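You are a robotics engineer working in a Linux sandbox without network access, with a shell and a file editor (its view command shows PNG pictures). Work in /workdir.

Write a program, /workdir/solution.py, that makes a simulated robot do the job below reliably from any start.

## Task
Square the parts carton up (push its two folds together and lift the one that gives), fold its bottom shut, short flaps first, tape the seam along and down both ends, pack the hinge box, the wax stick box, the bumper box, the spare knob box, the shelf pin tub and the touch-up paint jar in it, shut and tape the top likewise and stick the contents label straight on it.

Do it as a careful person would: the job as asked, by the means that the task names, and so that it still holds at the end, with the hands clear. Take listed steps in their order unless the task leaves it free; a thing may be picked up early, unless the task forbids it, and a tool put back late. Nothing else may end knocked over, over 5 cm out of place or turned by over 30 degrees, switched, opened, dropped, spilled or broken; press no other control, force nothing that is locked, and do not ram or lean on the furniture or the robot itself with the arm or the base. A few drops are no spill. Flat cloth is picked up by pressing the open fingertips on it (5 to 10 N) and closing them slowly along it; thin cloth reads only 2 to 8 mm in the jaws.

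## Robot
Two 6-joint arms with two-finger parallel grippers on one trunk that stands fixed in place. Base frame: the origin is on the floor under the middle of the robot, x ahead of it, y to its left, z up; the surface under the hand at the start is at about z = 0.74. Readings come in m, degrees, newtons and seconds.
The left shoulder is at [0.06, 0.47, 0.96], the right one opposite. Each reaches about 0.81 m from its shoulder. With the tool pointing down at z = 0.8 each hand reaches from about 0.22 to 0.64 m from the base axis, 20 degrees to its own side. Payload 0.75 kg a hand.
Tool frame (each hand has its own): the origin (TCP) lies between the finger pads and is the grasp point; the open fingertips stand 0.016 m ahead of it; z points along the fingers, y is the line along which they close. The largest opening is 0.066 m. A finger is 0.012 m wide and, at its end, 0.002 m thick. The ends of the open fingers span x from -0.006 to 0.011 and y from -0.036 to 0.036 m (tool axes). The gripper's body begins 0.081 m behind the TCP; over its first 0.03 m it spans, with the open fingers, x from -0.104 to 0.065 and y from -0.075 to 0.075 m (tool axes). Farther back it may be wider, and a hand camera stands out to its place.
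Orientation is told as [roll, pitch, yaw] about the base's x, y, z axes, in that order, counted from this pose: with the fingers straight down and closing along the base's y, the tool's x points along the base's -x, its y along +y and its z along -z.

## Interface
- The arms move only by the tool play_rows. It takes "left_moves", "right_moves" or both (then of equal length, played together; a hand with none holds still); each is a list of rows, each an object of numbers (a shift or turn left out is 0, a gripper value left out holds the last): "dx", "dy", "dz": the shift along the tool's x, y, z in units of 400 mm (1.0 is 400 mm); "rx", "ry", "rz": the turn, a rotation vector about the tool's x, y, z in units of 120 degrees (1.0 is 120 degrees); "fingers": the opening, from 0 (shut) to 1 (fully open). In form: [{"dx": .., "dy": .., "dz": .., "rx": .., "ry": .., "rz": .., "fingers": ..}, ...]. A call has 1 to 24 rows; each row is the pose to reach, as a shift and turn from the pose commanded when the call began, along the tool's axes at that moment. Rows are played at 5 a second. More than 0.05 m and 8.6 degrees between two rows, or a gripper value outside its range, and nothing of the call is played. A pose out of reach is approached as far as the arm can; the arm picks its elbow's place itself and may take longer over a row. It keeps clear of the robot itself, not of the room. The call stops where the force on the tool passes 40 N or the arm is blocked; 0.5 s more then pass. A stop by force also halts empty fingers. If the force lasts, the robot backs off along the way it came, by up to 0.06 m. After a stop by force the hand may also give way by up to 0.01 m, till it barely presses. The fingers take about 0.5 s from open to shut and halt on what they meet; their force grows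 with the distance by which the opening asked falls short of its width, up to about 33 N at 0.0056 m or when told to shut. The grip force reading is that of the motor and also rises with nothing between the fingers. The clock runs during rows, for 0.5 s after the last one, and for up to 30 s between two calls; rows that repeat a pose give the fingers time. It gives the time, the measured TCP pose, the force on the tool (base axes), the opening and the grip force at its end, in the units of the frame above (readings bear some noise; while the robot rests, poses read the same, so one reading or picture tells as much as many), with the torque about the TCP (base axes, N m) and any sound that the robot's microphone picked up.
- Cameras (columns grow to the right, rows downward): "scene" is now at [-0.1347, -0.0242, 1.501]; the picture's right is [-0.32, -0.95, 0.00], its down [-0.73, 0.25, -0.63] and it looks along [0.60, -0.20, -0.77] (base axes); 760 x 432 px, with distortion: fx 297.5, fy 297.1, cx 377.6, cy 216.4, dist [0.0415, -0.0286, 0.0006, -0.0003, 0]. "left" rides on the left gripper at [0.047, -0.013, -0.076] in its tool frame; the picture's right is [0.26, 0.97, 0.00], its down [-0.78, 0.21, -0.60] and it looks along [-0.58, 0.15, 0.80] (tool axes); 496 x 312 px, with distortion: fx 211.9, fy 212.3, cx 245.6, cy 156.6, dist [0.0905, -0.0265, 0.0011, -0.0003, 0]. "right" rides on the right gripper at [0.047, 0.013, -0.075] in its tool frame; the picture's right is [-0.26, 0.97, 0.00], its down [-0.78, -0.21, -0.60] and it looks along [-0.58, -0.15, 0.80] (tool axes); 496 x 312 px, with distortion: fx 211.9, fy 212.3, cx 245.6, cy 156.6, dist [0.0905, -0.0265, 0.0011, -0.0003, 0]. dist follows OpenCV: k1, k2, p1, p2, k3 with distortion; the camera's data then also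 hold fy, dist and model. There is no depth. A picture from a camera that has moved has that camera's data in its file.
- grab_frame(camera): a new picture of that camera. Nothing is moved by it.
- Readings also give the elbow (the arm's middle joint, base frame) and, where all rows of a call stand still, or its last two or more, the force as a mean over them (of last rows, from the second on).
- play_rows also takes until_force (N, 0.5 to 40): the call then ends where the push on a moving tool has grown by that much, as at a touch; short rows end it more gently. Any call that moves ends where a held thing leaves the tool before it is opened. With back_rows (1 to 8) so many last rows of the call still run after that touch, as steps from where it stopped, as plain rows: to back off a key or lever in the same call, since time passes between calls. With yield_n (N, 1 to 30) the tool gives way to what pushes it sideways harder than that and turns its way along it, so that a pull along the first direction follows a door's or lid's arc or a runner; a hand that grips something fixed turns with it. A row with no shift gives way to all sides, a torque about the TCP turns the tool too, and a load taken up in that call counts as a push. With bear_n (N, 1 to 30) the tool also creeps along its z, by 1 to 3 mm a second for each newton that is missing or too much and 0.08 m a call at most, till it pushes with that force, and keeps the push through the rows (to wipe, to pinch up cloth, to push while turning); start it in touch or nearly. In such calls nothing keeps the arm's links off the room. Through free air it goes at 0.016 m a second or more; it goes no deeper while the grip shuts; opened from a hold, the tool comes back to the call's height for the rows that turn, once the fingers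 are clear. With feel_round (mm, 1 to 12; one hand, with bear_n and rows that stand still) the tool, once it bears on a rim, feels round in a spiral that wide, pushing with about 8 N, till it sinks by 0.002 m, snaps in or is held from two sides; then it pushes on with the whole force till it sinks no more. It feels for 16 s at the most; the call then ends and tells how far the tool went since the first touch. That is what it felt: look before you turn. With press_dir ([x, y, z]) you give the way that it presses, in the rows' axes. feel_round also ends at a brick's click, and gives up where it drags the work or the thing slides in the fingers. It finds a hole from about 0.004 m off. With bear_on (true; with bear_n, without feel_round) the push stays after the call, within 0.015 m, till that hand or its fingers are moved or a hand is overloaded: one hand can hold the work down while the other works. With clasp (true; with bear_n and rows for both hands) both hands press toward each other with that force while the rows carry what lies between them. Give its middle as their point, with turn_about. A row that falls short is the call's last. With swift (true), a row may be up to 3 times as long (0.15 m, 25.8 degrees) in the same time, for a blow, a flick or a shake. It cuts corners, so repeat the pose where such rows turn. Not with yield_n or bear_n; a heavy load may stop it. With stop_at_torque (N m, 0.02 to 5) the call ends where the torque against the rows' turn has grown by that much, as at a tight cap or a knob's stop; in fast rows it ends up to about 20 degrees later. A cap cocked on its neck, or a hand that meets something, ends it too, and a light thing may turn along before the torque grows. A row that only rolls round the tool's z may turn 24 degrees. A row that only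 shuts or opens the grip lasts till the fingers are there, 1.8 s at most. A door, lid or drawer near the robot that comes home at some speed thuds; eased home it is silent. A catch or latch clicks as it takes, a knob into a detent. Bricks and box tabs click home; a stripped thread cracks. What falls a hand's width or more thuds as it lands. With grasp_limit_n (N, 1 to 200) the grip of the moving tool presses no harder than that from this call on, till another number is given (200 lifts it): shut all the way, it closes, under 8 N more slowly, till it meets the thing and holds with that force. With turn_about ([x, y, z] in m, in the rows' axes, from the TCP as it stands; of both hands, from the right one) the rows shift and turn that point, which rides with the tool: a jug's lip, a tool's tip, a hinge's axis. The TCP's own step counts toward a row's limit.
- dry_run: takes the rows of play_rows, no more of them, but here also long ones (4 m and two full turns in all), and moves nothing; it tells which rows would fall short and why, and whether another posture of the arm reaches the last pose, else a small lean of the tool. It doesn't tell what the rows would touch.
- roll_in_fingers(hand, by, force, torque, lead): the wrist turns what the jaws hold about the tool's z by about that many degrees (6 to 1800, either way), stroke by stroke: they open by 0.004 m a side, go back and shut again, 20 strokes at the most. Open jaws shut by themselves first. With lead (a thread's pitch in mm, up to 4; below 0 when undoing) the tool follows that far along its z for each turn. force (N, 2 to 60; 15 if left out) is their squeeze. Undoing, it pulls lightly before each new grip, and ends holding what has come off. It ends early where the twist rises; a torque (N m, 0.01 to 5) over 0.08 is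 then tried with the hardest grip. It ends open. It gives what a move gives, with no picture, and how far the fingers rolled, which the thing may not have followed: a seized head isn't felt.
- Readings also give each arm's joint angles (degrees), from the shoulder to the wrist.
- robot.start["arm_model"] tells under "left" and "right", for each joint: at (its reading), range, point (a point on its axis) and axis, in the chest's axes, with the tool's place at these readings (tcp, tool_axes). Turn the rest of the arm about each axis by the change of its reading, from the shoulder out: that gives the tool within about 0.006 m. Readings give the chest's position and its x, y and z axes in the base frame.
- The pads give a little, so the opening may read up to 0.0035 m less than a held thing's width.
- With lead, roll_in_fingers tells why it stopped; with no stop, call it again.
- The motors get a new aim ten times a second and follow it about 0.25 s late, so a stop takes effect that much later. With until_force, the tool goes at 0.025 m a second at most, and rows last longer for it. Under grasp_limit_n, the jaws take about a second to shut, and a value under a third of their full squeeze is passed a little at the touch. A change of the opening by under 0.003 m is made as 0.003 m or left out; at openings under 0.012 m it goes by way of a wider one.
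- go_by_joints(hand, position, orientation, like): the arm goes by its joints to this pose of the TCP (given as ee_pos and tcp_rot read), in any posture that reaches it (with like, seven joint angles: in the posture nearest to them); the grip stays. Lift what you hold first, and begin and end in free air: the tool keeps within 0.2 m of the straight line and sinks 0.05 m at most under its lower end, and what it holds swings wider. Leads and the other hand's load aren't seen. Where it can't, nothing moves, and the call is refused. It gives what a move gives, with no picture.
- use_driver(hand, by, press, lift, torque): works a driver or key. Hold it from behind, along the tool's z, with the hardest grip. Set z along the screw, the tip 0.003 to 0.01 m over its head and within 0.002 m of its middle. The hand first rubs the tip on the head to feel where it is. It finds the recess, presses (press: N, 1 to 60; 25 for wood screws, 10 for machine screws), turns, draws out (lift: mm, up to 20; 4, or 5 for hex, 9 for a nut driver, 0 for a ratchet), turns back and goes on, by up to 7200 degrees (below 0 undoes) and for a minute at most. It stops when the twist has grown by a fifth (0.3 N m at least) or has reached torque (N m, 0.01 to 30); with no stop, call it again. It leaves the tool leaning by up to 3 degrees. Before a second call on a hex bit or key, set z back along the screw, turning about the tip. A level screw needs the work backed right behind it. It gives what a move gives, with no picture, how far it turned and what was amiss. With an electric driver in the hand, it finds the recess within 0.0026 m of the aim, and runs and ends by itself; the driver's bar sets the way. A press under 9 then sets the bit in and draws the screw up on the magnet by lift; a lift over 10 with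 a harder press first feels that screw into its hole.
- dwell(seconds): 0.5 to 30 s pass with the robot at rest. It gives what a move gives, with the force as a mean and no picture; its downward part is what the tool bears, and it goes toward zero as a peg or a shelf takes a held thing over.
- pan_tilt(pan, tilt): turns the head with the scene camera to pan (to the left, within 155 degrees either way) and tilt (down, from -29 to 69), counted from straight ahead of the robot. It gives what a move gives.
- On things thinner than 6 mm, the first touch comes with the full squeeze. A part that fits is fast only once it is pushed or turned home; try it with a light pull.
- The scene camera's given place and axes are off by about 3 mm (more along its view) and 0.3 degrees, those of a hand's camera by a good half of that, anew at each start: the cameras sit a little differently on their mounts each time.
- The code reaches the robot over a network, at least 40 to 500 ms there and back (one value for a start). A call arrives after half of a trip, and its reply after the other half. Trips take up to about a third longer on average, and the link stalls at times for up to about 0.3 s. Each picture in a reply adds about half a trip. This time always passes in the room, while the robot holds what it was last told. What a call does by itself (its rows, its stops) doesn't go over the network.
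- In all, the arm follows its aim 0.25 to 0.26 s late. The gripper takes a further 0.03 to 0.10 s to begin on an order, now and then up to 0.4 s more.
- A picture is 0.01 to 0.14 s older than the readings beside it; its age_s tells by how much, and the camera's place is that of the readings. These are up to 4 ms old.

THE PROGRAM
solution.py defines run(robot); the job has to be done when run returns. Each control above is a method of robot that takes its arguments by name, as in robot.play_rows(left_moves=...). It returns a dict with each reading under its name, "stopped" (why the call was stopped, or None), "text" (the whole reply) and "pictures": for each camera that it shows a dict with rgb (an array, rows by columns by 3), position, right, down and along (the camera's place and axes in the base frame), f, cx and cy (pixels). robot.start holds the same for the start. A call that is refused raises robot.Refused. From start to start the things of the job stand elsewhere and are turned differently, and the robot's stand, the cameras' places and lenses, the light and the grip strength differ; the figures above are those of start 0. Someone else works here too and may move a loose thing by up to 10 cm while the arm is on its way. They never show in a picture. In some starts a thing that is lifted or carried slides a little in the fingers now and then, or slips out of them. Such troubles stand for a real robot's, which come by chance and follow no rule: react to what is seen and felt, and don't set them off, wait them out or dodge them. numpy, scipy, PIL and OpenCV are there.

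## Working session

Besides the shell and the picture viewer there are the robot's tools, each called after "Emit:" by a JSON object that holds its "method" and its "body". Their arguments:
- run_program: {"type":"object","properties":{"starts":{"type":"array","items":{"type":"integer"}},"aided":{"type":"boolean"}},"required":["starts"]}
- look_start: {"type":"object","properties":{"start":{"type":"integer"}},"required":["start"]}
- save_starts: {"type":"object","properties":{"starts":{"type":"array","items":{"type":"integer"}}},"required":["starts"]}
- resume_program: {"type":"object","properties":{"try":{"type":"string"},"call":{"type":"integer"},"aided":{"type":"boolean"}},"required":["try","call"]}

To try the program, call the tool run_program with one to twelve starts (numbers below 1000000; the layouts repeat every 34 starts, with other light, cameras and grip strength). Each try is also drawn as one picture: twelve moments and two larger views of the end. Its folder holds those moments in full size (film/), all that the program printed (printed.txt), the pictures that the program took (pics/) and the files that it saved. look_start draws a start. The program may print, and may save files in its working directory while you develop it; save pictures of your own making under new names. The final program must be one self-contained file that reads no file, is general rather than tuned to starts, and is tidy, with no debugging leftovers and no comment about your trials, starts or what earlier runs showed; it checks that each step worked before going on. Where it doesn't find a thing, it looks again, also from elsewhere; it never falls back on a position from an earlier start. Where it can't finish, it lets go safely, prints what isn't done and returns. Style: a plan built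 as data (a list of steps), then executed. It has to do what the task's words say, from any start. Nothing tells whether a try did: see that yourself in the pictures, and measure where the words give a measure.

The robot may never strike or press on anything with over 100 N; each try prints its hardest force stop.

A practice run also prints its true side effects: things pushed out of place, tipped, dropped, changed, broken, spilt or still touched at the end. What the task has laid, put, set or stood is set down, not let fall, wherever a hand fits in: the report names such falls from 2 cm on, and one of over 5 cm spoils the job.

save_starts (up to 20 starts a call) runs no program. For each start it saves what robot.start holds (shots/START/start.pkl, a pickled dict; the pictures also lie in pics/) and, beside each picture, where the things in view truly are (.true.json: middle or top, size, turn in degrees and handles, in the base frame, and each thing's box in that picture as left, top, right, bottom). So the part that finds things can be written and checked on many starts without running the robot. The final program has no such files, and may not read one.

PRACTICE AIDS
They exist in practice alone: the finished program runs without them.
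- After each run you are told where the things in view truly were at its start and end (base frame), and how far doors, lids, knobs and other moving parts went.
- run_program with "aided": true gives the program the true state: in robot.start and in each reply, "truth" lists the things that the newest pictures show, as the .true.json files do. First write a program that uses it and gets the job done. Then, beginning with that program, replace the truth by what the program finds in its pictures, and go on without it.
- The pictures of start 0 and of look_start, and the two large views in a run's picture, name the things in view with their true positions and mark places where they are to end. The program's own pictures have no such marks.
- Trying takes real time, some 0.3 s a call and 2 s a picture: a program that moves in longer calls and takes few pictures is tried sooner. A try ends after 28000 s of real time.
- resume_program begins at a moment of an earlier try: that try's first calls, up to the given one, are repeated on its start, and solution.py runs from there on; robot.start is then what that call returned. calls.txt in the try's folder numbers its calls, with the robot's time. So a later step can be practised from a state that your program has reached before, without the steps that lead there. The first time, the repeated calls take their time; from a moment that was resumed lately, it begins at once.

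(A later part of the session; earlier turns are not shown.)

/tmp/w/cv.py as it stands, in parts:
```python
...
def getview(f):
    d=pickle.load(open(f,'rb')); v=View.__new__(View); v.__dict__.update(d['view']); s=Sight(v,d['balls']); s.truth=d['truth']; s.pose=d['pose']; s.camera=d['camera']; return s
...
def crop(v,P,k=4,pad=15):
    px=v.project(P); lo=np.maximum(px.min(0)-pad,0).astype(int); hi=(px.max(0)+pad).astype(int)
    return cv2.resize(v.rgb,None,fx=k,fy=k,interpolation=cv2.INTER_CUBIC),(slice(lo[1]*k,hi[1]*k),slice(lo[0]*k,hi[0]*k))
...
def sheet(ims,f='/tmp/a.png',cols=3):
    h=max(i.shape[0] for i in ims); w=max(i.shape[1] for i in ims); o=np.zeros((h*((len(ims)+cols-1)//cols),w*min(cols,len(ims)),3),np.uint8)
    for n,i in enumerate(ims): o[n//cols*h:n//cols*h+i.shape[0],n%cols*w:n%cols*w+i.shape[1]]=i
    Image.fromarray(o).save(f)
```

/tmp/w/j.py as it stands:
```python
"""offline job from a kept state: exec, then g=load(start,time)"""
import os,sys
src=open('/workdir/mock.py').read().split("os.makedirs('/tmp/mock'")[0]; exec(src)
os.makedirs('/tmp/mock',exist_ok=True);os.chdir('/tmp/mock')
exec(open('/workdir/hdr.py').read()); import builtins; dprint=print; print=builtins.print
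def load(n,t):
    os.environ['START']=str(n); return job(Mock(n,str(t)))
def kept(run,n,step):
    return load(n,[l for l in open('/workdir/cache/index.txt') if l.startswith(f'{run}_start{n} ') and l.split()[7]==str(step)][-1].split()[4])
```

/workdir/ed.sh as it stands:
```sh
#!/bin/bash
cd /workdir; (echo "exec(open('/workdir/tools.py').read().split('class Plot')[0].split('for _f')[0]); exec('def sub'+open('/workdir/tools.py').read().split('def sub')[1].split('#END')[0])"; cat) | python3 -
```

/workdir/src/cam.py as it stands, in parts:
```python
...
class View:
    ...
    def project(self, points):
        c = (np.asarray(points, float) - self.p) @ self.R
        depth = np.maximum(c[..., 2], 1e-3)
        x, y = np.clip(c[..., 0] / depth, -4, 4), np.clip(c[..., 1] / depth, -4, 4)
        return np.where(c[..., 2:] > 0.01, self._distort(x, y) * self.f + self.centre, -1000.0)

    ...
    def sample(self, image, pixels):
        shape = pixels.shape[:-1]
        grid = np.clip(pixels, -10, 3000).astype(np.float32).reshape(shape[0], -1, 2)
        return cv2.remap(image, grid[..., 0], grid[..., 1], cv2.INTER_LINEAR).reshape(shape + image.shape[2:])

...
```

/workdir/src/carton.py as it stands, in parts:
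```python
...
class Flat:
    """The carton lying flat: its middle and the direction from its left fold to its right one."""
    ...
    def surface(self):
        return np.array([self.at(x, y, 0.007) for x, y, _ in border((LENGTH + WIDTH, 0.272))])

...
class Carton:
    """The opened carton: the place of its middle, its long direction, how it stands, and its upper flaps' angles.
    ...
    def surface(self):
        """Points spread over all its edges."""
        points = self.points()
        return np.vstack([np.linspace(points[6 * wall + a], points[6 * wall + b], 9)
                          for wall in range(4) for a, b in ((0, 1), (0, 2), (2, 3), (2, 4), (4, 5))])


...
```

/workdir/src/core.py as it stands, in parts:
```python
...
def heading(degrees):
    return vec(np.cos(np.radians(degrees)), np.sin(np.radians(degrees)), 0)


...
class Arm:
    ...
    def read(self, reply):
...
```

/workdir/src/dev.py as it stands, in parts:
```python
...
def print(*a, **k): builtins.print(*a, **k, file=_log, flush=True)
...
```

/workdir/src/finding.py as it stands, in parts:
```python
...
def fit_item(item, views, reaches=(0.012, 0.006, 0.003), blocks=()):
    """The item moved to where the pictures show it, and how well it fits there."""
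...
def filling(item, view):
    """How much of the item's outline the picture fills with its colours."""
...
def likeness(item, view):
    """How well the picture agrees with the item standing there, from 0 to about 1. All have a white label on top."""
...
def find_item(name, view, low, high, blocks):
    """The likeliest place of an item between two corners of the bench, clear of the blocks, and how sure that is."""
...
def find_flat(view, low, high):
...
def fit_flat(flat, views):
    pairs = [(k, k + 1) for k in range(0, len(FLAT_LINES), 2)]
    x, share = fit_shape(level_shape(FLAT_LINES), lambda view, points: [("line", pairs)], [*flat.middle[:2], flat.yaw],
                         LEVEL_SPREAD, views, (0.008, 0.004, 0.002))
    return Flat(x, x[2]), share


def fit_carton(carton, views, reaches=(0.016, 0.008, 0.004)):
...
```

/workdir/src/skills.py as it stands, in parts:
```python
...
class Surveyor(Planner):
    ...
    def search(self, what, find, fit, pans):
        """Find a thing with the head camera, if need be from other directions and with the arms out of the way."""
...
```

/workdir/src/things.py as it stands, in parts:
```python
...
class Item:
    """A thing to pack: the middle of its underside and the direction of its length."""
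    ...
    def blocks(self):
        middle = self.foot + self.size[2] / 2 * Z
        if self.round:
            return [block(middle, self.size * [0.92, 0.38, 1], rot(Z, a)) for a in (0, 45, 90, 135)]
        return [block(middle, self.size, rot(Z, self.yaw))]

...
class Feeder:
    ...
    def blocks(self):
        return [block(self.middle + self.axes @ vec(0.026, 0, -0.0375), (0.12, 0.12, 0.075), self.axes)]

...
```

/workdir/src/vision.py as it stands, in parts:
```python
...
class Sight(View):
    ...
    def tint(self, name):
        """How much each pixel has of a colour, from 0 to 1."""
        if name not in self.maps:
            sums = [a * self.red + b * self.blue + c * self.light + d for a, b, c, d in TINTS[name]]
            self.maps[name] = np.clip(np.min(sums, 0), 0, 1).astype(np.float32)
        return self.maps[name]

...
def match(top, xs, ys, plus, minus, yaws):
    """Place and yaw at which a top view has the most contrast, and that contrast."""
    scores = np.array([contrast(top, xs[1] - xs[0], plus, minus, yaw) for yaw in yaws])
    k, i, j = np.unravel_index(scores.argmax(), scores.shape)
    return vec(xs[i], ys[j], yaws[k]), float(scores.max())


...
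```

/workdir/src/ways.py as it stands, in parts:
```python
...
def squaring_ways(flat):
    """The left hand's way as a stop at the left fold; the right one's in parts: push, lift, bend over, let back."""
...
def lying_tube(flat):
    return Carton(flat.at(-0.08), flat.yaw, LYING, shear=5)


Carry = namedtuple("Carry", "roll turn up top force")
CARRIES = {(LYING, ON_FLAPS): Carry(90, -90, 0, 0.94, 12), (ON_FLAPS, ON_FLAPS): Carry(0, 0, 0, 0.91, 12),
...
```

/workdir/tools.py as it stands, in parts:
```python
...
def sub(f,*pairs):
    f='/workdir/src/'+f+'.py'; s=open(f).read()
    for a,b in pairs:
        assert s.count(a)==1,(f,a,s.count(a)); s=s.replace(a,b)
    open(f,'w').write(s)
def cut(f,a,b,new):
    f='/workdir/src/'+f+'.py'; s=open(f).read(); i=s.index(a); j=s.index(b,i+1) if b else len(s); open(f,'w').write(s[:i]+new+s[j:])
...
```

```bash
cd /workdir && for s in 0 8 10 13 16; do echo "--- $s"; sed -n '/== 8 /,/== 9 /p' runs/085_start$s/log.txt | cut -c1-200 | head -32; done; grep "085_start0 \|085_start8 " cache/index.txt
```

```text
--- 0
== 8 square the carton up t=380 real 463
  best 0.0127 2
  goal [ 0.378 -0.305  0.74 ] -90
#209 see flat carton at [ 0.468 -0.346] -90.0 [0.47 1.  ]
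#210 see flat carton at [ 0.468 -0.346] -90.0 [0.47 1.  ]
#212 see flat carton at [ 0.469 -0.346] -89.9 err [-2. -1.] [0.46 1.  ]
#215 see flat carton at [ 0.387 -0.311] -94.9 err [-2. -0.] [0.48 0.95]
#216 see flat carton at [ 0.387 -0.311] -94.9 err [-2. -0.] [0.48 0.95]
#218 see flat carton at [ 0.387 -0.311] -94.9 err [-2. -0.] [0.46 0.9 ]
#221 see flat carton at [ 0.381 -0.306] -92.6 err [-1. -1.] [0.43 0.96]
#222 see flat carton at [ 0.381 -0.306] -92.6 err [-1. -1.] [0.42 0.96]
#228 see flat carton at [ 0.38  -0.305] -92.5 err [-1. -1.] [0.44 0.94]
#233  l p[ 0.404 -0.091  0.753] e[7. 6. 3.] dq[ 0.9 -0.4  0.2  0.7  0.8 -0.6] F[-2. 12.  4.] o0.0
#233  r p[ 0.355 -0.512  0.769] e[  5. -12.   1.] dq[-1.5 -0.4 -0.6 -0.1 -0.5  0.5] F[ -1. -14.   4.] o0.0659
#233  C[0.391, -0.223, 0.742] y-94 t0 lw=2 
#235  r p[ 0.364 -0.335  0.934] e[ 2. -2.  2.] dq[-0.1 -0.3  0.1 -0.7 -0.3  0.2] F[-1. -1.  8.] o0.0659
#235  C[0.387, -0.229, 0.743] y-93 t1 lw=88 
#236  C[0.386, -0.226, 0.742] y-93 t0 lw=22 
#237  r p[ 0.371 -0.2    0.879] e[ 3. -2. -5.] dq[-0.1  0.8 -0.3 -0.8 -0.2  0.4] F[3. 2. 0.] o0.0659
#237  C[0.386, -0.226, 0.742] y-93 t0 lw=22 
#239  C[0.386, -0.226, 0.742] y-93 t0 lw=22 
#242 see carton at [ 0.389 -0.226] -93.2 sh -1 fl [-5. -5.] err [ 7. 79. 52.] -0.0 sh -69.8 true 0 -0 -0 [0.71]
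#245 see carton at [ 0.389 -0.224] -94.2 sh -3 fl [-2. -6.] err [17. 85. 23.] -17.1 sh -3.0 true -0 -0 [0.67]
#248 see carton at [ 0.389 -0.224] -92.8 sh -2 fl [-4. -6.] err [17. 86. 23.] -15.7 sh -2.1 true -0 -0 [0.6]
#251 see carton at [ 0.389 -0.225] -94.3 sh -2 fl [-1. -5.] err [17. 85. 23.] -17.2 sh -1.9 true -0 -0 [0.65]
Trouble: cannot find the carton lying on its side
#254 see hinge box [2. 1.] 4 [0.91 0.95]
#254 see wax stick box [2. 2.] 1 [0.75 0.77]
#254 see bumper box [2. 3.] 1 [0.69 0.7 ]
#254 see spare knob box [2. 3.] -11 [0.79 0.87]
#254 see shelf pin tub [0. 0.] 0 [0.97 0.94]
#254 see touch-up paint jar [-3. -0.] 0 [0.52 0.87]
--- 8
== 8 square the carton up t=475 real 494
  best 0.0125 0
  goal [ 0.39  -0.305  0.74 ] -90
#217 see flat carton at [ 0.477 -0.359] -86.1 [0.51 1.  ]
#218 see flat carton at [ 0.477 -0.359] -86.1 [0.51 1.  ]
#220 see flat carton at [ 0.477 -0.359] -86.1 err [ 1. -1.] [0.51 1.  ]
#223 see flat carton at [ 0.397 -0.302] -83.5 err [ 1. -1.] [0.42 0.94]
#224 see flat carton at [ 0.397 -0.302] -83.6 err [ 1. -1.] [0.43 0.94]
#226 see flat carton at [ 0.397 -0.302] -83.5 err [ 1. -1.] [0.43 0.94]
#229 see flat carton at [ 0.394 -0.307] -87.3 err [ 1. -2.] [0.48 0.95]
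#230 see flat carton at [ 0.394 -0.307] -87.3 err [ 1. -2.] [0.48 0.96]
#235 see flat carton at [ 0.394 -0.307] -87.3 err [ 1. -1.] [0.47 0.94]
#241  l p[ 0.398 -0.092  0.752] e[7. 6. 1.] dq[ 0.9 -0.4  0.5 -0.2  0.2  1. ] F[0. 8. 3.] o0.0
#241  r p[ 0.384 -0.517  0.768] e[  3. -13.   1.] dq[-1.6 -0.5 -0.3 -0.2 -0.8  0.7] F[  4. -15.  -1.] o0.066
#241  C[0.391, -0.226, 0.742] y-87 t0 lw=2 
#243  r p[ 0.379 -0.34   0.933] e[ 0. -4.  1.] dq[-0.4 -0.5  0.5 -0.2 -0.4 -0.5] F[ 0. -1. 10.] o0.0653
#243  C[0.389, -0.23, 0.743] y-87 t0 lw=88 
#244  C[0.389, -0.228, 0.742] y-87 t0 lw=23 
#245  r p[ 0.373 -0.206  0.88 ] e[ 1. -4. -3.] dq[-0.3  0.1  0.6 -0.7 -0.6  0.4] F[-2. -4. -1.] o0.0653
#245  C[0.389, -0.228, 0.742] y-87 t0 lw=23 
#247  C[0.389, -0.228, 0.742] y-87 t0 lw=23 
#250 see carton at [ 0.346 -0.344] -85.8 sh 5 fl [-3. 10.] err [-48. -38.  50.] 0.7 sh -62.6 true 0 -0 0 [0.68]
#253 see carton at [ 0.383 -0.179] -80.2 sh 8 fl [ -1. -11.] err [ -2. 132.  21.] -9.2 sh 7.6 true -0 0 [0.69]
#256 see carton at [ 0.394 -0.175] -79.8 sh 7 fl [-0. -2.] err [  9. 136.  21.] -8.9 sh 6.5 true -0 0 [0.67]
#259 see carton at [ 0.348 -0.348] -87.4 sh 4 fl [ 1. 13.] err [-37. -38.  22.] -16.5 sh 4.2 true -0 0 [0.72]
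Trouble: cannot find the carton lying on its side
#262 see hinge box [ 4. -1.] 3 [0.86 0.94]
#262 see wax stick box [4. 0.] -0 [0.74 0.75]
#262 see bumper box [-6. 10.] 76 [0.42 0.73]
#262 see spare knob box [2. 0.] -63 [0.83 0.9 ]
#262 see shelf pin tub [ 5. -1.] 0 [0.6  0.88]
#262 see touch-up paint jar [-1. -2.] 0 [0.5  0.91]
--- 10
== 8 square the carton up t=537 real 562
  best 0.0127 0
  goal [ 0.39  -0.305  0.74 ] -90
#242 see flat carton at [ 0.472 -0.349] -88.2 [0.52 1.  ]
#243 see flat carton at [ 0.472 -0.349] -88.2 [0.51 1.  ]
#245 see flat carton at [ 0.472 -0.349] -88.3 err [-1. -0.] [0.49 0.99]
#248 see flat carton at [ 0.396 -0.307] -89.6 err [-0.  0.] [0.46 0.99]
#249 see flat carton at [ 0.396 -0.307] -89.6 err [-0.  0.] [0.46 0.97]
#255 see flat carton at [ 0.396 -0.307] -89.5 err [-0.  0.] [0.46 0.99]
#264  l p[ 0.41  -0.092  0.751] e[9. 5. 1.] dq[ 0.9  0.  -0.2  0.1  0.1  0.6] F[-3. 14.  6.] o0.0
#264  r p[ 0.379 -0.516  0.769] e[  3. -14.   2.] dq[-1.8 -0.6 -0.3 -0.1 -0.9  0.8] F[ -3. -13.   2.] o0.066
#264  C[0.4, -0.227, 0.742] y-90 t0 lw=2 
#266  r p[ 0.38  -0.336  0.934] e[ 1. -1.  2.] dq[ 0.  -0.7  0.5 -0.4 -0.8 -0. ] F[-3. -2. 12.] o0.066
#266  C[0.397, -0.233, 0.743] y-89 t0 lw=90 
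#267  C[0.397, -0.233, 0.742] y-89 t0 lw=89 
#268  r p[ 0.381 -0.205  0.884] e[ 3. -5.  1.] dq[-0.4 -0.2  0.1 -0.8  0.   0.3] F[-5. -5.  3.] o0.0657
#268  C[0.398, -0.228, 0.742] y-89 t0 lw=135 
#270  C[0.397, -0.231, 0.742] y-89 t0 lw=86 
#273 see carton at [ 0.396 -0.236] -89.0 sh 4 fl [0. 1.] err [-2.  1. -1.] -0.0 sh -0.1 true 0 0 0 [0.86]
KEEP 8 square the carton up time 625.4 n 273
== 9 stand the carton bottom up t=625 real 677
--- 13
== 8 square the carton up t=476 real 517
  best 0.0127 2
  goal [ 0.378 -0.305  0.74 ] -90
#211 see flat carton at [ 0.468 -0.347] -89.9 [0.47 1.  ]
#212 see flat carton at [ 0.468 -0.348] -90.0 [0.48 1.  ]
#214 see flat carton at [ 0.468 -0.347] -90.0 err [-2. -2.] [0.48 1.  ]
#217 see flat carton at [ 0.382 -0.306] -90.8 err [-1. -2.] [0.42 0.98]
#218 see flat carton at [ 0.382 -0.306] -90.8 err [-1. -2.] [0.42 0.98]
#224 see flat carton at [ 0.382 -0.306] -90.7 err [-2. -2.] [0.43 0.98]
#232  l p[ 0.401 -0.092  0.753] e[10.  5.  2.] dq[ 0.9 -0.1 -0.1  0.4  0.1  0.3] F[-1.  9.  4.] o0.0
#232  r p[ 0.36  -0.513  0.769] e[  2. -12.   2.] dq[-1.7 -0.5 -0.3 -0.1 -0.5  0.2] F[ -1. -13.   2.] o0.066
#232  C[0.388, -0.223, 0.742] y-91 t0 lw=2 
#234  r p[ 0.367 -0.339  0.934] e[ 3. -5.  1.] dq[-0.6 -0.3  0.1 -0.6 -0.2 -0. ] F[ 0. -3. 15.] o0.0657
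#234  C[0.386, -0.227, 0.743] y-91 t0 lw=87 
#235  C[0.386, -0.227, 0.742] y-90 t0 lw=86 
#236  r p[ 0.372 -0.205  0.884] e[ 6. -5.  1.] dq[-0.7  0.1 -0.4 -1.   0.3  0.1] F[-5. -6.  2.] o0.0657
#236  C[0.39, -0.225, 0.742] y-90 t0 lw=135 
#238  C[0.388, -0.227, 0.742] y-90 t0 lw=86 
#241 see carton at [ 0.386 -0.234] -90.0 sh 4 fl [0. 0.] err [-2. -1. -1.] -0.0 sh -0.2 true 0 -0 0 [0.92]
KEEP 8 square the carton up time 559.1 n 241
== 9 stand the carton bottom up t=559 real 624
--- 16
== 8 square the carton up t=430 real 481
  best 0.0109 41
  goal [ 0.378 -0.335  0.74 ] -90
#232 see flat carton at [ 0.473 -0.366] -77.4 [0.48 1.  ]
#233 see flat carton at [ 0.473 -0.366] -77.5 [0.48 1.  ]
#235 see flat carton at [ 0.473 -0.366] -77.6 err [-2. -2.] [0.48 1.  ]
#238 see flat carton at [ 0.382 -0.334] -87.6 err [-3. -0.] [0.39 0.95]
#239 see flat carton at [ 0.382 -0.334] -87.6 err [-3. -0.] [0.39 0.96]
#245 see flat carton at [ 0.382 -0.334] -87.6 err [-3. -0.] [0.4  0.93]
#251  l p[ 0.388 -0.119  0.752] e[8. 6. 1.] dq[ 0.8 -0.5  0.7  0.1 -0.1  0.4] F[0. 9. 5.] o0.0
#251  r p[ 0.371 -0.543  0.769] e[  2. -12.   2.] dq[-1.5 -0.8 -0.2 -0.2 -0.9  0.5] F[ -1. -12.  -0.] o0.0659
#251  C[0.384, -0.252, 0.742] y-88 t0 lw=2 
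#253  r p[ 0.368 -0.366  0.934] e[ 1. -3.  1.] dq[-0.3 -0.3  0.1 -0.4 -0.2 -0.4] F[-2. -3. 10.] o0.0659
#253  C[0.383, -0.255, 0.743] y-87 t0 lw=87 
#254  C[0.383, -0.255, 0.742] y-87 t0 lw=86 
#255  r p[ 0.362 -0.232  0.884] e[ 2. -4.  1.] dq[-0.2 -0.3  0.3 -0.8 -0.2 -0.1] F[-3. -4.  2.] o0.0659
#255  C[0.384, -0.252, 0.742] y-87 t0 lw=135 
#257  C[0.384, -0.253, 0.742] y-87 t0 lw=84 
#260 see carton at [ 0.382 -0.261] -87.3 sh 7 fl [2. 1.] err [-3.  1. -1.] -0.3 sh 0.5 true 0 0 0 0 [0.94]
KEEP 8 square the carton up time 500.8 n 260
== 9 stand the carton bottom up t=501 real 592
085_start0 start 0 time 100.5 n 58 0 calibrate the arms and cameras
085_start8 start 8 time 123.5 n 58 0 calibrate the arms and cameras
085_start0 start 0 time 138.8 n 73 1 find the things
085_start8 start 8 time 166.8 n 73 1 find the things
085_start0 start 0 time 174.6 n 93 2 set the items aside
085_start8 start 8 time 206.3 n 92 2 set the items aside
085_start8 start 8 time 242.8 n 107 3 set the items aside
085_start0 start 0 time 211.1 n 113 3 set the items aside
085_start8 start 8 time 279.9 n 124 4 set the items aside
085_start8 start 8 time 331.1 n 149 5 set the items aside
085_start0 start 0 time 266.5 n 141 4 set the items aside
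085_start8 start 8 time 372.0 n 169 6 set the items aside
085_start0 start 0 time 303.3 n 161 5 set the items aside
085_start0 start 0 time 339.5 n 181 6 set the items aside
085_start0 start 0 time 379.9 n 206 7 set the items aside
085_start8 start 8 time 475.1 n 214 7 set the items aside
```

```bash
cd /workdir && ./ed.sh <<'E'
cut('ways','def squaring_ways(flat):','def lying_tube','''def squaring_ways(flat):
    """The left hand's way as a stop at the left fold; the right one's in parts: push, lift, bend over, let back."""
    def stop(along, up):
        return tip(flat.at(-0.205, 0.01) + along * u + up * Z, aim(flat.yaw + 15, 48, -90))

    def poke(angle, push, up=0.0, press=0.0):
        """One fingertip is at the right fold and stays hooked behind it; as that rises, the other one comes down on the upper wall."""
        axes = aim(flat.yaw + 180, np.interp(angle, [40, 75], [45, 80]), np.interp(angle, [40, 85], [28, 45]))
        edge = flat.at(0.035, 0.01, 0.004) + WIDTH * (np.cos(np.radians(angle)) * u + np.sin(np.radians(angle)) * Z)
        push += np.interp(angle, [95, 135], [0, -0.006])
        up += np.interp(angle, [60, 85], [0, -0.005])
        other = axes[:, 1] * np.sign(axes[:, 1] @ (Z - u))
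        return (*tip(edge - push * u + up * Z + 0.004 * axes[:, 0] + 0.034 * other, axes), -press * Z)

    u, first = flat.along, flat.angle
    left = [stop(-0.015, 0.04), stop(-0.014, -0.001), stop(0.006, -0.001), stop(-0.04, 0.02), stop(-0.15, 0.2)]
    rising = [(8, 0.012), (14, 0.012), (20, 0.008)] + [(angle, 0.004) for angle in range(30, 71, 10)] + [(78, 0.002, 0, 3)]
    right = [[poke(first, -0.015, 0.04), poke(first, -0.014, -0.003), poke(first, 0.012 if first < 10 else 0.002, -0.003)],
             [poke(*point) for point in rising if point[0] > first + 3] + [poke(85, 0.001, 0, 10)],
             [poke(angle, 0, 0, np.interp(angle, [100, 130], [10, 6])) for angle in range(95, 136, 10)],
             [poke(angle, 0, up) for angle, up in ((128, 0), (118, 0.002), (108, 0.006), (100, 0.02), (100, 0.055))]]
    return left, right


''')
sub('carton',('''    """The carton lying flat: its middle and the direction from its left fold to its right one."""

    def __init__(self, middle, yaw):
        self.middle, self.yaw, self.along = vec(*middle[:2], TABLE), yaw, heading(yaw)
''','''    """The carton lying flat: its middle, the direction from its left fold to its right one, and how far those have opened."""

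    def __init__(self, middle, yaw, angle=2.0):
        self.middle, self.yaw, self.along, self.angle = vec(*middle[:2], TABLE), yaw, heading(yaw), angle
'''))
E
grep -n "def lying_tube" -A3 src/ways.py; python3 - <<'E'
exec(open('/tmp/w/cv.py').read())
for s,n in ((0,242),(8,250),(0,245),(10,273)):
    v=getview(f'/workdir/runs/085_start{s}/views/{n:04d}s.pkl')
    print(s,n,{k:(t.get('now'),t['centre']) for k,t in v.truth.items() if 'wall' in k or k=='parts carton'})
ims=[]
for s,n in ((0,242),(8,250),(0,245),(10,273)):
    v=getview(f'/workdir/runs/085_start{s}/views/{n:04d}s.pkl'); im,sl=crop(v,Flat((.39,-.305),-90).surface()+[0,0,.05],3,40); ims.append(im[sl])
sheet(ims,cols=2)
E
```

```text
48:def lying_tube(flat):
49-    return Carton(flat.at(-0.08), flat.yaw, LYING, shear=5)
50-
51-
0 242 {'parts carton': (None, [0.386, -0.226, 0.742]), 'back wall': (158.5, [0.377, -0.384, 0.808]), 'left wall': (21.5, [0.388, -0.185, 0.777])}
8 250 {'parts carton': (None, [0.389, -0.228, 0.742]), 'back wall': (157.4, [0.398, -0.384, 0.811]), 'left wall': (22.6, [0.386, -0.185, 0.778])}
0 245 {'parts carton': (None, [0.386, -0.226, 0.742])}
10 273 {'parts carton': (None, [0.397, -0.231, 0.742]), 'back wall': (94.0, [0.397, -0.243, 0.915]), 'right wall': (86.0, [0.399, -0.359, 0.828]), 'left wall': (86.0, [0.395, -0.115, 0.829])}
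```

View /tmp/a.png

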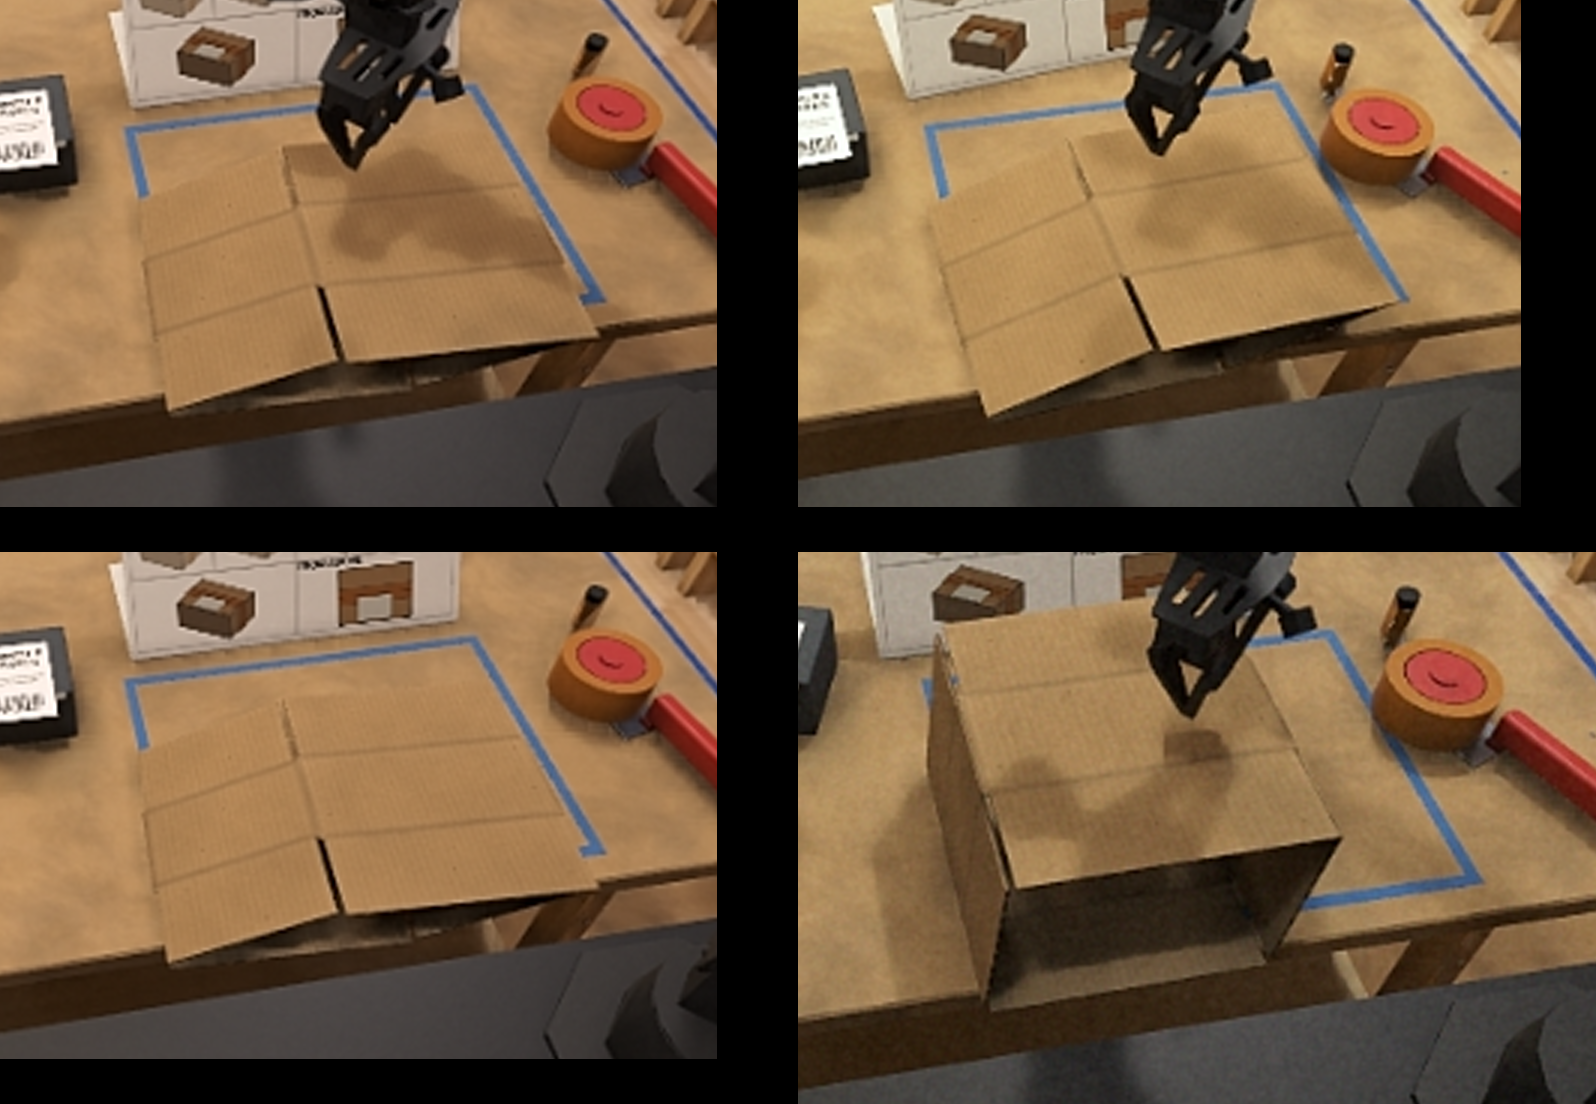

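```bash
cd /workdir && ./ed.sh <<'E'
cut('ways','def lying_tube','Carry = namedtuple','''def lying_tube(flat, angle=85):
    return Carton(flat.at(WIDTH / 2 * (np.cos(np.radians(angle)) - 1)), flat.yaw, LYING, shear=90 - angle)


def flattened(tube):
    return Flat(tube.centre + WIDTH / 2 * (1 - np.sin(np.radians(tube.shear))) * tube.along, tube.yaw, 90 - tube.shear)


''')
E
python3 - <<'E'
exec(open('/tmp/w/cv.py').read())
for s,n,f in ((0,242,(.38,-.305,-92.5)),(0,245,(.38,-.305,-92.5)),(0,248,(.38,-.305,-92.5)),(0,251,(.38,-.305,-92.5)),(8,250,(.394,-.307,-87.3)),(8,253,(.394,-.307,-87.3)),(8,256,(.394,-.307,-87.3)),(10,273,(.396,-.307,-89.5)),(13,241,(.382,-.306,-90.7)),(0,228,(.38,-.305,-92.5)),(8,235,(.394,-.307,-87.3))):
    v=getview(f'/workdir/runs/085_start{s}/views/{n:04d}s.pkl'); flat=Flat(f,f[2]); out=[]
    for a in (85,65,45,33,22,12):
        K,sh=fit_carton(lying_tube(flat,a),[v]); F=flattened(K); out.append(f'{a}:{F.angle:.0f} {((F.middle-flat.middle)[:2]*1000).round()} {sh:.2f}')
    F,sc=find_flat(v,(0.12,-.85),(.8,.2)); F,sh=fit_flat(F,[v])
    print(s,n,' | '.join(out),' flat',((F.middle-flat.middle)[:2]*1000).round(),round(sc,2),round(sh,2))
E
```

```text
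0 242 85:91 [ 4. -8.] 0.71 | 65:69 [ 6. -7.] 0.65 | 45:41 [ 2. -4.] 0.62 | 33:22 [-0. -4.] 0.93 | 22:21 [-0. -5.] 0.95 | 12:21 [-0. -5.] 0.97  flat [ 28. -11.] 0.23 0.45
0 245 85:93 [ 3. -8.] 0.66 | 65:65 [ 7. -8.] 0.62 | 45:40 [ 6. -7.] 0.72 | 33:25 [-3. -7.] 0.90 | 22:22 [-1. -7.] 0.90 | 12:22 [-2. -7.] 0.90  flat [235. -26.] 0.28 0.63
0 248 85:92 [ 4. -7.] 0.59 | 65:61 [ 9. -9.] 0.68 | 45:43 [ 2. -6.] 0.67 | 33:26 [-2. -7.] 0.86 | 22:22 [-1. -7.] 0.92 | 12:22 [-2. -6.] 0.91  flat [235. -26.] 0.28 0.63
0 251 85:92 [ 2. -7.] 0.67 | 65:65 [ 7. -7.] 0.58 | 45:39 [ 7. -8.] 0.72 | 33:24 [-1. -7.] 0.88 | 22:23 [-1. -8.] 0.91 | 12:23 [-2. -7.] 0.91  flat [ 29. -10.] 0.25 0.47
8 250 85:91 [ 6. -7.] 0.61 | 65:63 [ 5. -8.] 0.51 | 45:37 [ 3. -8.] 0.74 | 33:25 [ 0. -8.] 0.95 | 22:23 [ 1. -8.] 0.95 | 12:23 [-7. -7.] 0.91  flat [-123.  162.] 0.23 0.32
8 253 85:91 [ 7. -7.] 0.60 | 65:65 [14. -8.] 0.63 | 45:38 [-1. -8.] 0.74 | 33:26 [-0. -8.] 0.89 | 22:22 [ 2. -7.] 0.91 | 12:22 [ 1. -7.] 0.90  flat [-123.  163.] 0.23 0.34
8 256 85:91 [ 7. -7.] 0.57 | 65:66 [14. -9.] 0.61 | 45:39 [-2. -8.] 0.75 | 33:25 [ 1. -7.] 0.88 | 22:21 [ 3. -7.] 0.95 | 12:23 [-6. -7.] 0.83  flat [-123.  162.] 0.24 0.39
10 273 85:86 [ 1. -8.] 0.86 | 65:69 [ 4. -9.] 0.61 | 45:51 [-5. -8.] 0.66 | 33:35 [-1. -8.] 0.68 | 22:17 [ -0. -10.] 0.76 | 12:17 [ -5. -10.] 0.75  flat [-128.  164.] 0.25 0.54
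13 241 85:86 [ 4. -7.] 0.92 | 65:69 [ 6. -8.] 0.71 | 45:46 [-1. -7.] 0.81 | 33:38 [-7. -6.] 0.77 | 22:24 [-2. -8.] 0.75 | 12:17 [ 4. -9.] 0.74  flat [ 22. 164.] 0.25 0.42
0 228 85:91 [-9. -6.] 0.73 | 65:66 [-3. -6.] 0.61 | 45:39 [ 9. -7.] 0.73 | 33:40 [ 1. -7.] 0.66 | 22:33 [-14.  -5.] 0.66 | 12:5 [-2. -2.] 0.83  flat [ 0. -0.] 0.44 0.94
8 235 85:89 [-6. -7.] 0.61 | 65:71 [-1. -7.] 0.64 | 45:39 [ 8. -3.] 0.69 | 33:42 [-9. -7.] 0.72 | 22:34 [-14.  -2.] 0.65 | 12:13 [-8. -6.] 0.76  flat [-0. -0.] 0.47 0.94
```

```bash
cd /workdir && cat > /tmp/w/t30.py <<'E'
exec(open('/tmp/w/cv.py').read())
import re
res={}
for run in sorted(glob.glob('/workdir/runs/08[45]_start*')):
    log=open(run+'/log.txt').read().split('\n'); s=int(run.split('start')[1]); packed=[]
    for i,l in enumerate(log):
        if l.startswith('   IN ') or l.startswith('   unseen'):
            m=re.match(r'#(\d+) see ([a-z\- ]+?) *(\[|$)',log[i-1]); n=int(m[1]); name=[k for k in ITEMS if k in log[i-1]][0]; packed.append(name)
            kl=[x for x in log[:i] if 'see carton' in x][-1]; mm=re.search(r'at \[ *([-\d.]+) +([-\d.]+) *\] ([-\d.]+)',kl); K=Carton((float(mm[1]),float(mm[2])),float(mm[3]),UPRIGHT)
            v=getview(f'{run}/views/{n:04d}l.pkl')
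            for nm in ITEMS:
                if nm in packed[:-1]: continue
                b=BERTHS[nm]; it=Item(nm,(*K.at(b.last,b.across)[:2],TABLE+b.level),K.yaw)
                seen,sh=fit_item(it,[v],blocks=K.blocks()); f=filling(seen,v)
                # tint area on the floor of the carton
                P=np.array([K.at(a,c,-.07) for a in np.arange(-.11,.111,.003) for c in np.arange(-.075,.076,.003)])
                area=(v.sample(v.tint(it.tint),v.project(P))>.5).sum()*9
                res.setdefault((nm,nm==name),[]).append((round(sh,2),round(float(f),2),int(area)))
for k in sorted(res):
    a=np.array(res[k]); print(k,len(a),'min',a.min(0),'med',np.median(a,0),'max',a.max(0))
E
python3 /tmp/w/t30.py
```

```text
('bumper box', False) 8 min [0. 0. 0.] med [0.   0.01 0.  ] max [0.04 0.01 0.  ]
('bumper box', True) 8 min [  0.95   0.82 936.  ] med [   0.97    0.83 1102.5 ] max [   1.      0.84 1296.  ]
('hinge box', False) 16 min [0. 0. 0.] med [0. 0. 0.] max [0. 0. 0.]
('hinge box', True) 8 min [   0.72    0.96 2367.  ] med [   0.93    0.98 2515.5 ] max [   1.      0.99 2682.  ]
('shelf pin tub', False) 32 min [   0.      0.02 1620.  ] med [   0.055    0.12  4509.   ] max [   0.35    0.26 7821.  ]
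('shelf pin tub', True) 7 min [   0.      0.25 6804.  ] med [   0.7     0.77 8154.  ] max [   0.85    0.83 9549.  ]
('spare knob box', False) 39 min [0. 0. 0.] med [0. 0. 0.] max [0. 0. 0.]
('spare knob box', True) 7 min [   0.5     0.95 1458.  ] med [   0.8     0.97 1593.  ] max [   0.97    0.98 1665.  ]
('touch-up paint jar', False) 24 min [   0.    0. 2385.] med [   0.15     0.335 9931.5  ] max [    0.35     0.8  17730.  ]
('touch-up paint jar', True) 8 min [    0.35     0.76 11997.  ] med [    0.425     0.835 15525.   ] max [    0.7      0.98 23589.  ]
('wax stick box', True) 8 min [   0.86    0.76 1044.  ] med [   0.9     0.89 1417.5 ] max [   1.      0.92 2394.  ]
```

```bash
cd /workdir && python3 - <<'E'
s=open('/tmp/w/t30.py').read()
s=s.replace("exec(open('/tmp/w/cv.py').read())","exec(open('/tmp/w/cv.py').read()); ims=[]")
s=s.replace("                res.setdefault((nm,nm==name),[]).append((round(sh,2),round(float(f),2),int(area)))","""                if nm not in (JAR,TUB) and nm!=name: continue
                fi,sure=find_item(nm,v,K.centre-.12,K.centre+.12,K.blocks())
                res.setdefault((nm,nm==name),[]).append((round(sh,2),round(float(f),2),round(float(likeness(seen,v)),2),round(float(sure),2)))
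                if nm==name==KNOB and len(ims)<4: ims.append(cv2.resize(v.rgb,None,fx=1.6,fy=1.6))""")
s+="\nsheet(ims,cols=2)\nfor k in res:\n    if k[1] and k[0] in (JAR,TUB): print(k,res[k])"
open('/tmp/w/t31.py','w').write(s)
E
python3 /tmp/w/t31.py
```

```text
('bumper box', True) 8 min [0.95 0.82 0.58 0.55] med [0.97  0.83  0.715 0.605] max [1.   0.84 0.84 0.8 ]
('hinge box', True) 8 min [0.72 0.96 0.96 0.47] med [0.93  0.98  0.975 0.78 ] max [1.   0.99 0.99 0.89]
('shelf pin tub', False) 32 min [ 0.    0.02 -0.02  0.  ] med [0.055 0.12  0.01  0.15 ] max [0.35 0.26 0.04 0.24]
('shelf pin tub', True) 7 min [ 0.    0.25 -0.    0.  ] med [0.7  0.77 0.13 0.22] max [0.85 0.83 0.14 0.24]
('spare knob box', True) 7 min [0.5  0.95 0.92 0.41] med [0.8  0.97 0.97 0.49] max [0.97 0.98 0.98 0.65]
('touch-up paint jar', False) 24 min [ 0.    0.   -0.01  0.  ] med [0.15  0.335 0.02  0.115] max [0.35 0.8  0.09 0.21]
('touch-up paint jar', True) 8 min [0.35 0.76 0.09 0.12] med [0.425 0.835 0.105 0.135] max [0.7  0.98 0.16 0.16]
('wax stick box', True) 8 min [0.86 0.76 0.74 0.59] med [0.9   0.89  0.845 0.655] max [1.   0.92 0.89 0.85]
('touch-up paint jar', True) [(0.4, 0.82, 0.16, 0.14), (0.55, 0.76, 0.1, 0.14), (0.4, 0.91, 0.11, 0.13), (0.35, 0.98, 0.1, 0.12), (0.35, 0.85, 0.1, 0.13), (0.45, 0.9, 0.11, 0.15), (0.7, 0.78, 0.11, 0.16), (0.55, 0.78, 0.09, 0.13)]
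('shelf pin tub', True) [(0.85, 0.3, 0.03, 0.22), (0.6, 0.76, 0.13, 0.18), (0.75, 0.78, 0.13, 0.0), (0.75, 0.78, 0.13, 0.24), (0.6, 0.83, 0.14, 0.22), (0.7, 0.77, 0.13, 0.22), (0.0, 0.25, -0.0, 0.15)]
```

View /tmp/a.png

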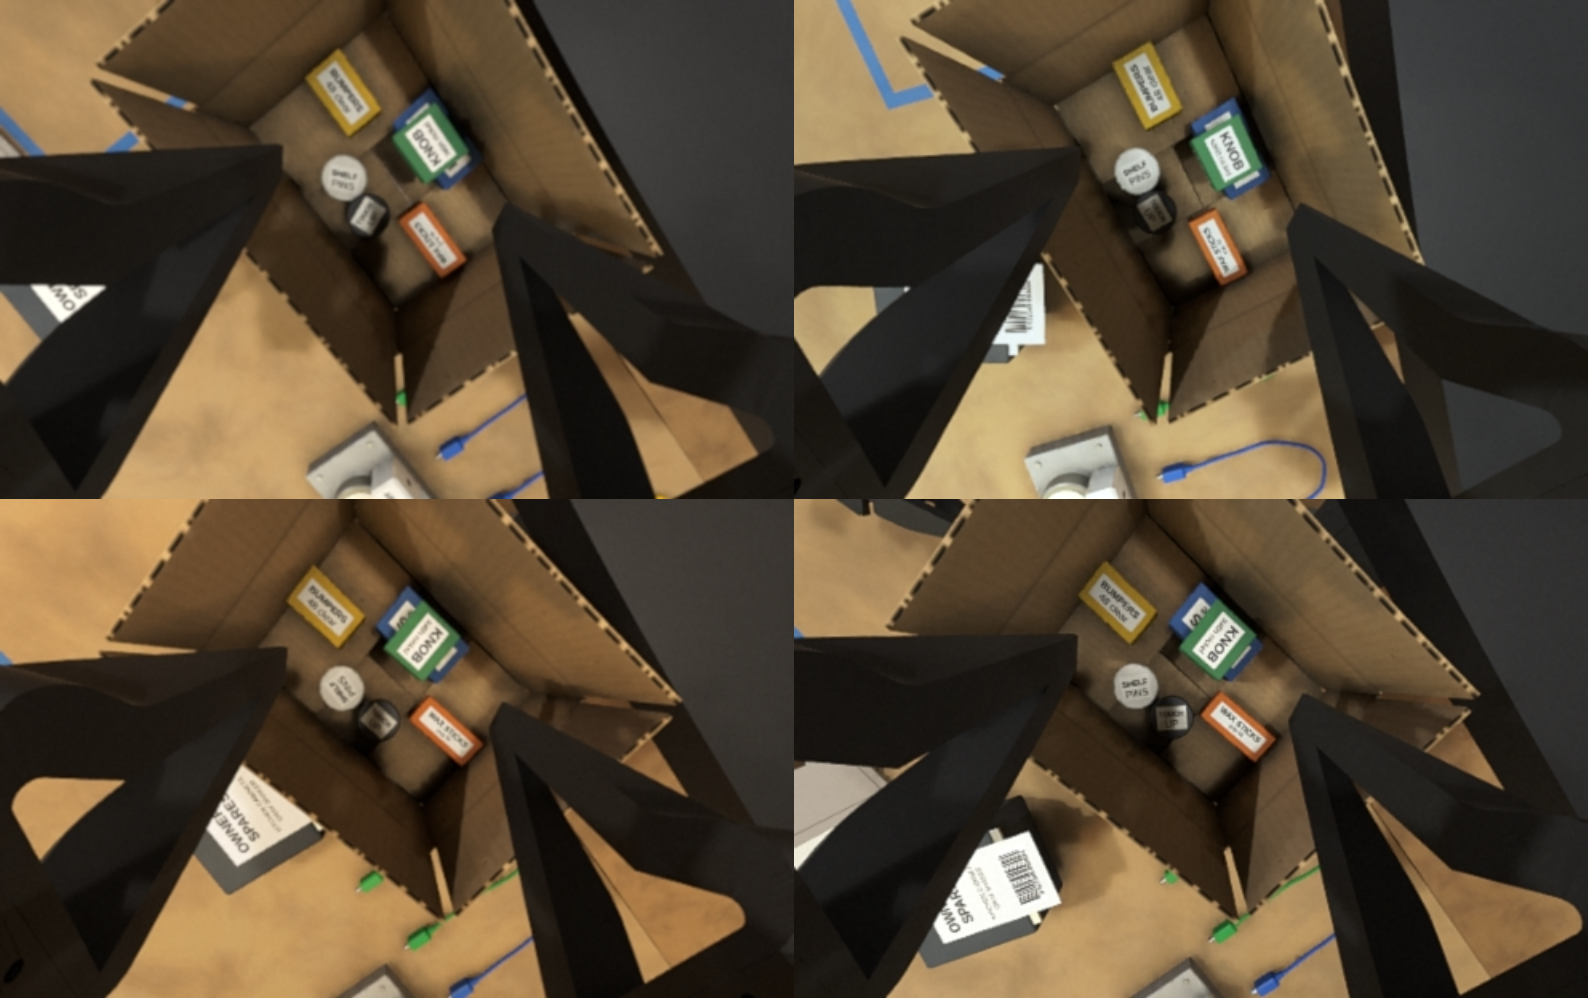

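```bash
cd /workdir && ./ed.sh <<'E'
sub('vision',('''    def tint(self, name):''','''    def balance(self, points):
        """Count the colours from those at these points, such as a carton's shaded floor."""
        pixels, self.maps = self.project(points), {}
        self.red, self.blue, self.light = (m - np.median(self.sample(m, pixels)) for m in (self.red, self.blue, self.light))

    def tint(self, name):'''))
E
python3 - <<'E'
s=open('/tmp/w/t31.py').read()
s=s.replace("            for nm in ITEMS:\n","            v.balance(np.array([K.at(a,c,-.095) for a in np.arange(-.11,.111,.01) for c in np.arange(-.075,.076,.01)]))\n            for nm in ITEMS:\n")
s=s.replace("                if nm not in (JAR,TUB) and nm!=name: continue\n","")
open('/tmp/w/t32.py','w').write(s)
E
python3 /tmp/w/t32.py
```

```text
('bumper box', False) 8 min [ 0.    0.02 -0.02  0.  ] med [ 0.     0.035 -0.01   0.   ] max [0.05 0.05 0.   0.  ]
('bumper box', True) 8 min [0.95 0.81 0.81 0.49] med [0.97 0.82 0.81 0.77] max [1.   0.83 0.83 0.8 ]
('hinge box', False) 16 min [ 0.    0.   -0.01  0.  ] med [0. 0. 0. 0.] max [ 0.    0.   -0.    0.09]
('hinge box', True) 8 min [0.75 0.96 0.96 0.61] med [0.965 0.97  0.97  0.85 ] max [1.   0.99 0.99 0.91]
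('shelf pin tub', False) 32 min [ 0.    0.   -0.01  0.11] med [0.    0.025 0.    0.225] max [0.15 0.08 0.01 0.33]
('shelf pin tub', True) 7 min [ 0.    0.1  -0.    0.27] med [0.75 0.57 0.27 0.33] max [0.95 0.64 0.55 0.69]
('spare knob box', False) 39 min [ 0.    0.   -0.02  0.  ] med [0. 0. 0. 0.] max [ 0.  0. -0.  0.]
('spare knob box', True) 7 min [0.35 0.92 0.89 0.41] med [0.83 0.95 0.95 0.47] max [0.97 0.97 0.97 0.63]
('touch-up paint jar', False) 24 min [ 0.  0. -0.  0.] med [0.125 0.145 0.02  0.03 ] max [0.3  0.33 0.06 0.1 ]
('touch-up paint jar', True) 8 min [0.85 0.24 0.06 0.04] med [0.9   0.31  0.105 0.08 ] max [1.   0.35 0.26 0.21]
('wax stick box', True) 8 min [0.89 0.67 0.66 0.55] med [0.95  0.87  0.825 0.665] max [1.   0.88 0.87 0.83]
('touch-up paint jar', True) [(0.85, 0.31, 0.26, 0.21), (0.9, 0.3, 0.08, 0.05), (1.0, 0.34, 0.18, 0.16), (0.9, 0.28, 0.1, 0.09), (0.95, 0.34, 0.12, 0.07), (0.9, 0.35, 0.07, 0.11), (0.85, 0.31, 0.06, 0.07), (0.9, 0.24, 0.11, 0.04)]
('shelf pin tub', True) [(0.4, 0.1, 0.0, 0.38), (0.75, 0.64, 0.4, 0.33), (0.9, 0.52, 0.27, 0.29), (0.95, 0.57, 0.39, 0.28), (0.85, 0.59, 0.17, 0.27), (0.7, 0.62, 0.55, 0.37), (0.0, 0.14, -0.0, 0.69)]
```

```bash
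cd /workdir && cat >> src/finding.py <<'E'


def share_inside(item, K, view):
    """How well the item fits a picture of the open carton's inside: in its berth, or else anywhere on the floor."""
    berth = BERTHS[item.name]
    floor = np.array([K.at(along, across, -0.095) for along in np.arange(-0.1, 0.11, 0.02) for across in np.arange(-0.06, 0.07, 0.02)])
    view.balance(floor)
    guesses = [Item(item.name, place, K.yaw + turn, item.size) for place in floor for turn in range(0, 1 if item.round else 180, 45)]
    guesses.sort(key=lambda guess: -filling(guess, view))
    best = 0.0
    for guess in [Item(item.name, (*K.at(berth.last, berth.across)[:2], TABLE + berth.level), K.yaw, item.size)] + guesses[:30]:
        best = max(best, fit_item(guess, [view], blocks=K.blocks())[1])
        if best > 0.7:
            break
    return best
E
python3 - <<'E'
s=open('/tmp/w/t30.py').read()
a=s.index("                b=BERTHS[nm]"); b=s.index("for k in sorted(res)")
s=s[:a]+"                res.setdefault((nm,nm==name),[]).append((round(share_inside(Item(nm,(0,0,0),0),K,v),2),))\n"+s[b:]+"\nfor k in res:\n    if k[1]: print(k,np.ravel(res[k]))"
open('/tmp/w/t33.py','w').write(s)
E
time python3 /tmp/w/t33.py
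```

```text
('bumper box', False) 8 min [0.] med [0.06] max [0.28]
('bumper box', True) 8 min [0.95] med [0.97] max [1.]
('hinge box', False) 16 min [0.] med [0.335] max [0.47]
('hinge box', True) 8 min [0.75] med [0.965] max [1.]
('shelf pin tub', False) 32 min [0.29] med [0.48] max [0.8]
('shelf pin tub', True) 7 min [0.75] med [0.85] max [1.]
('spare knob box', False) 39 min [0.] med [0.] max [0.04]
('spare knob box', True) 7 min [0.71] med [0.83] max [0.97]
('touch-up paint jar', False) 24 min [0.25] med [0.415] max [0.69]
('touch-up paint jar', True) 8 min [0.85] med [0.9] max [1.]
('wax stick box', True) 8 min [0.89] med [0.95] max [1.]
('wax stick box', True) [1.   0.9  0.89 0.95 0.95 0.95 0.9  0.96]
('bumper box', True) [0.95 0.97 0.97 0.97 1.   1.   0.97 0.97]
('hinge box', True) [0.75 0.93 1.   1.   1.   0.95 0.93 0.98]
('touch-up paint jar', True) [0.85 0.95 1.   0.85 0.95 0.9  0.85 0.9 ]
('shelf pin tub', True) [0.75 0.75 0.9  0.95 0.85 0.75 1.  ]
('spare knob box', True) [0.83 0.91 0.71 0.71 0.88 0.71 0.97]
real	0m59.770s
user	0m59.693s
sys	0m0.236s
```

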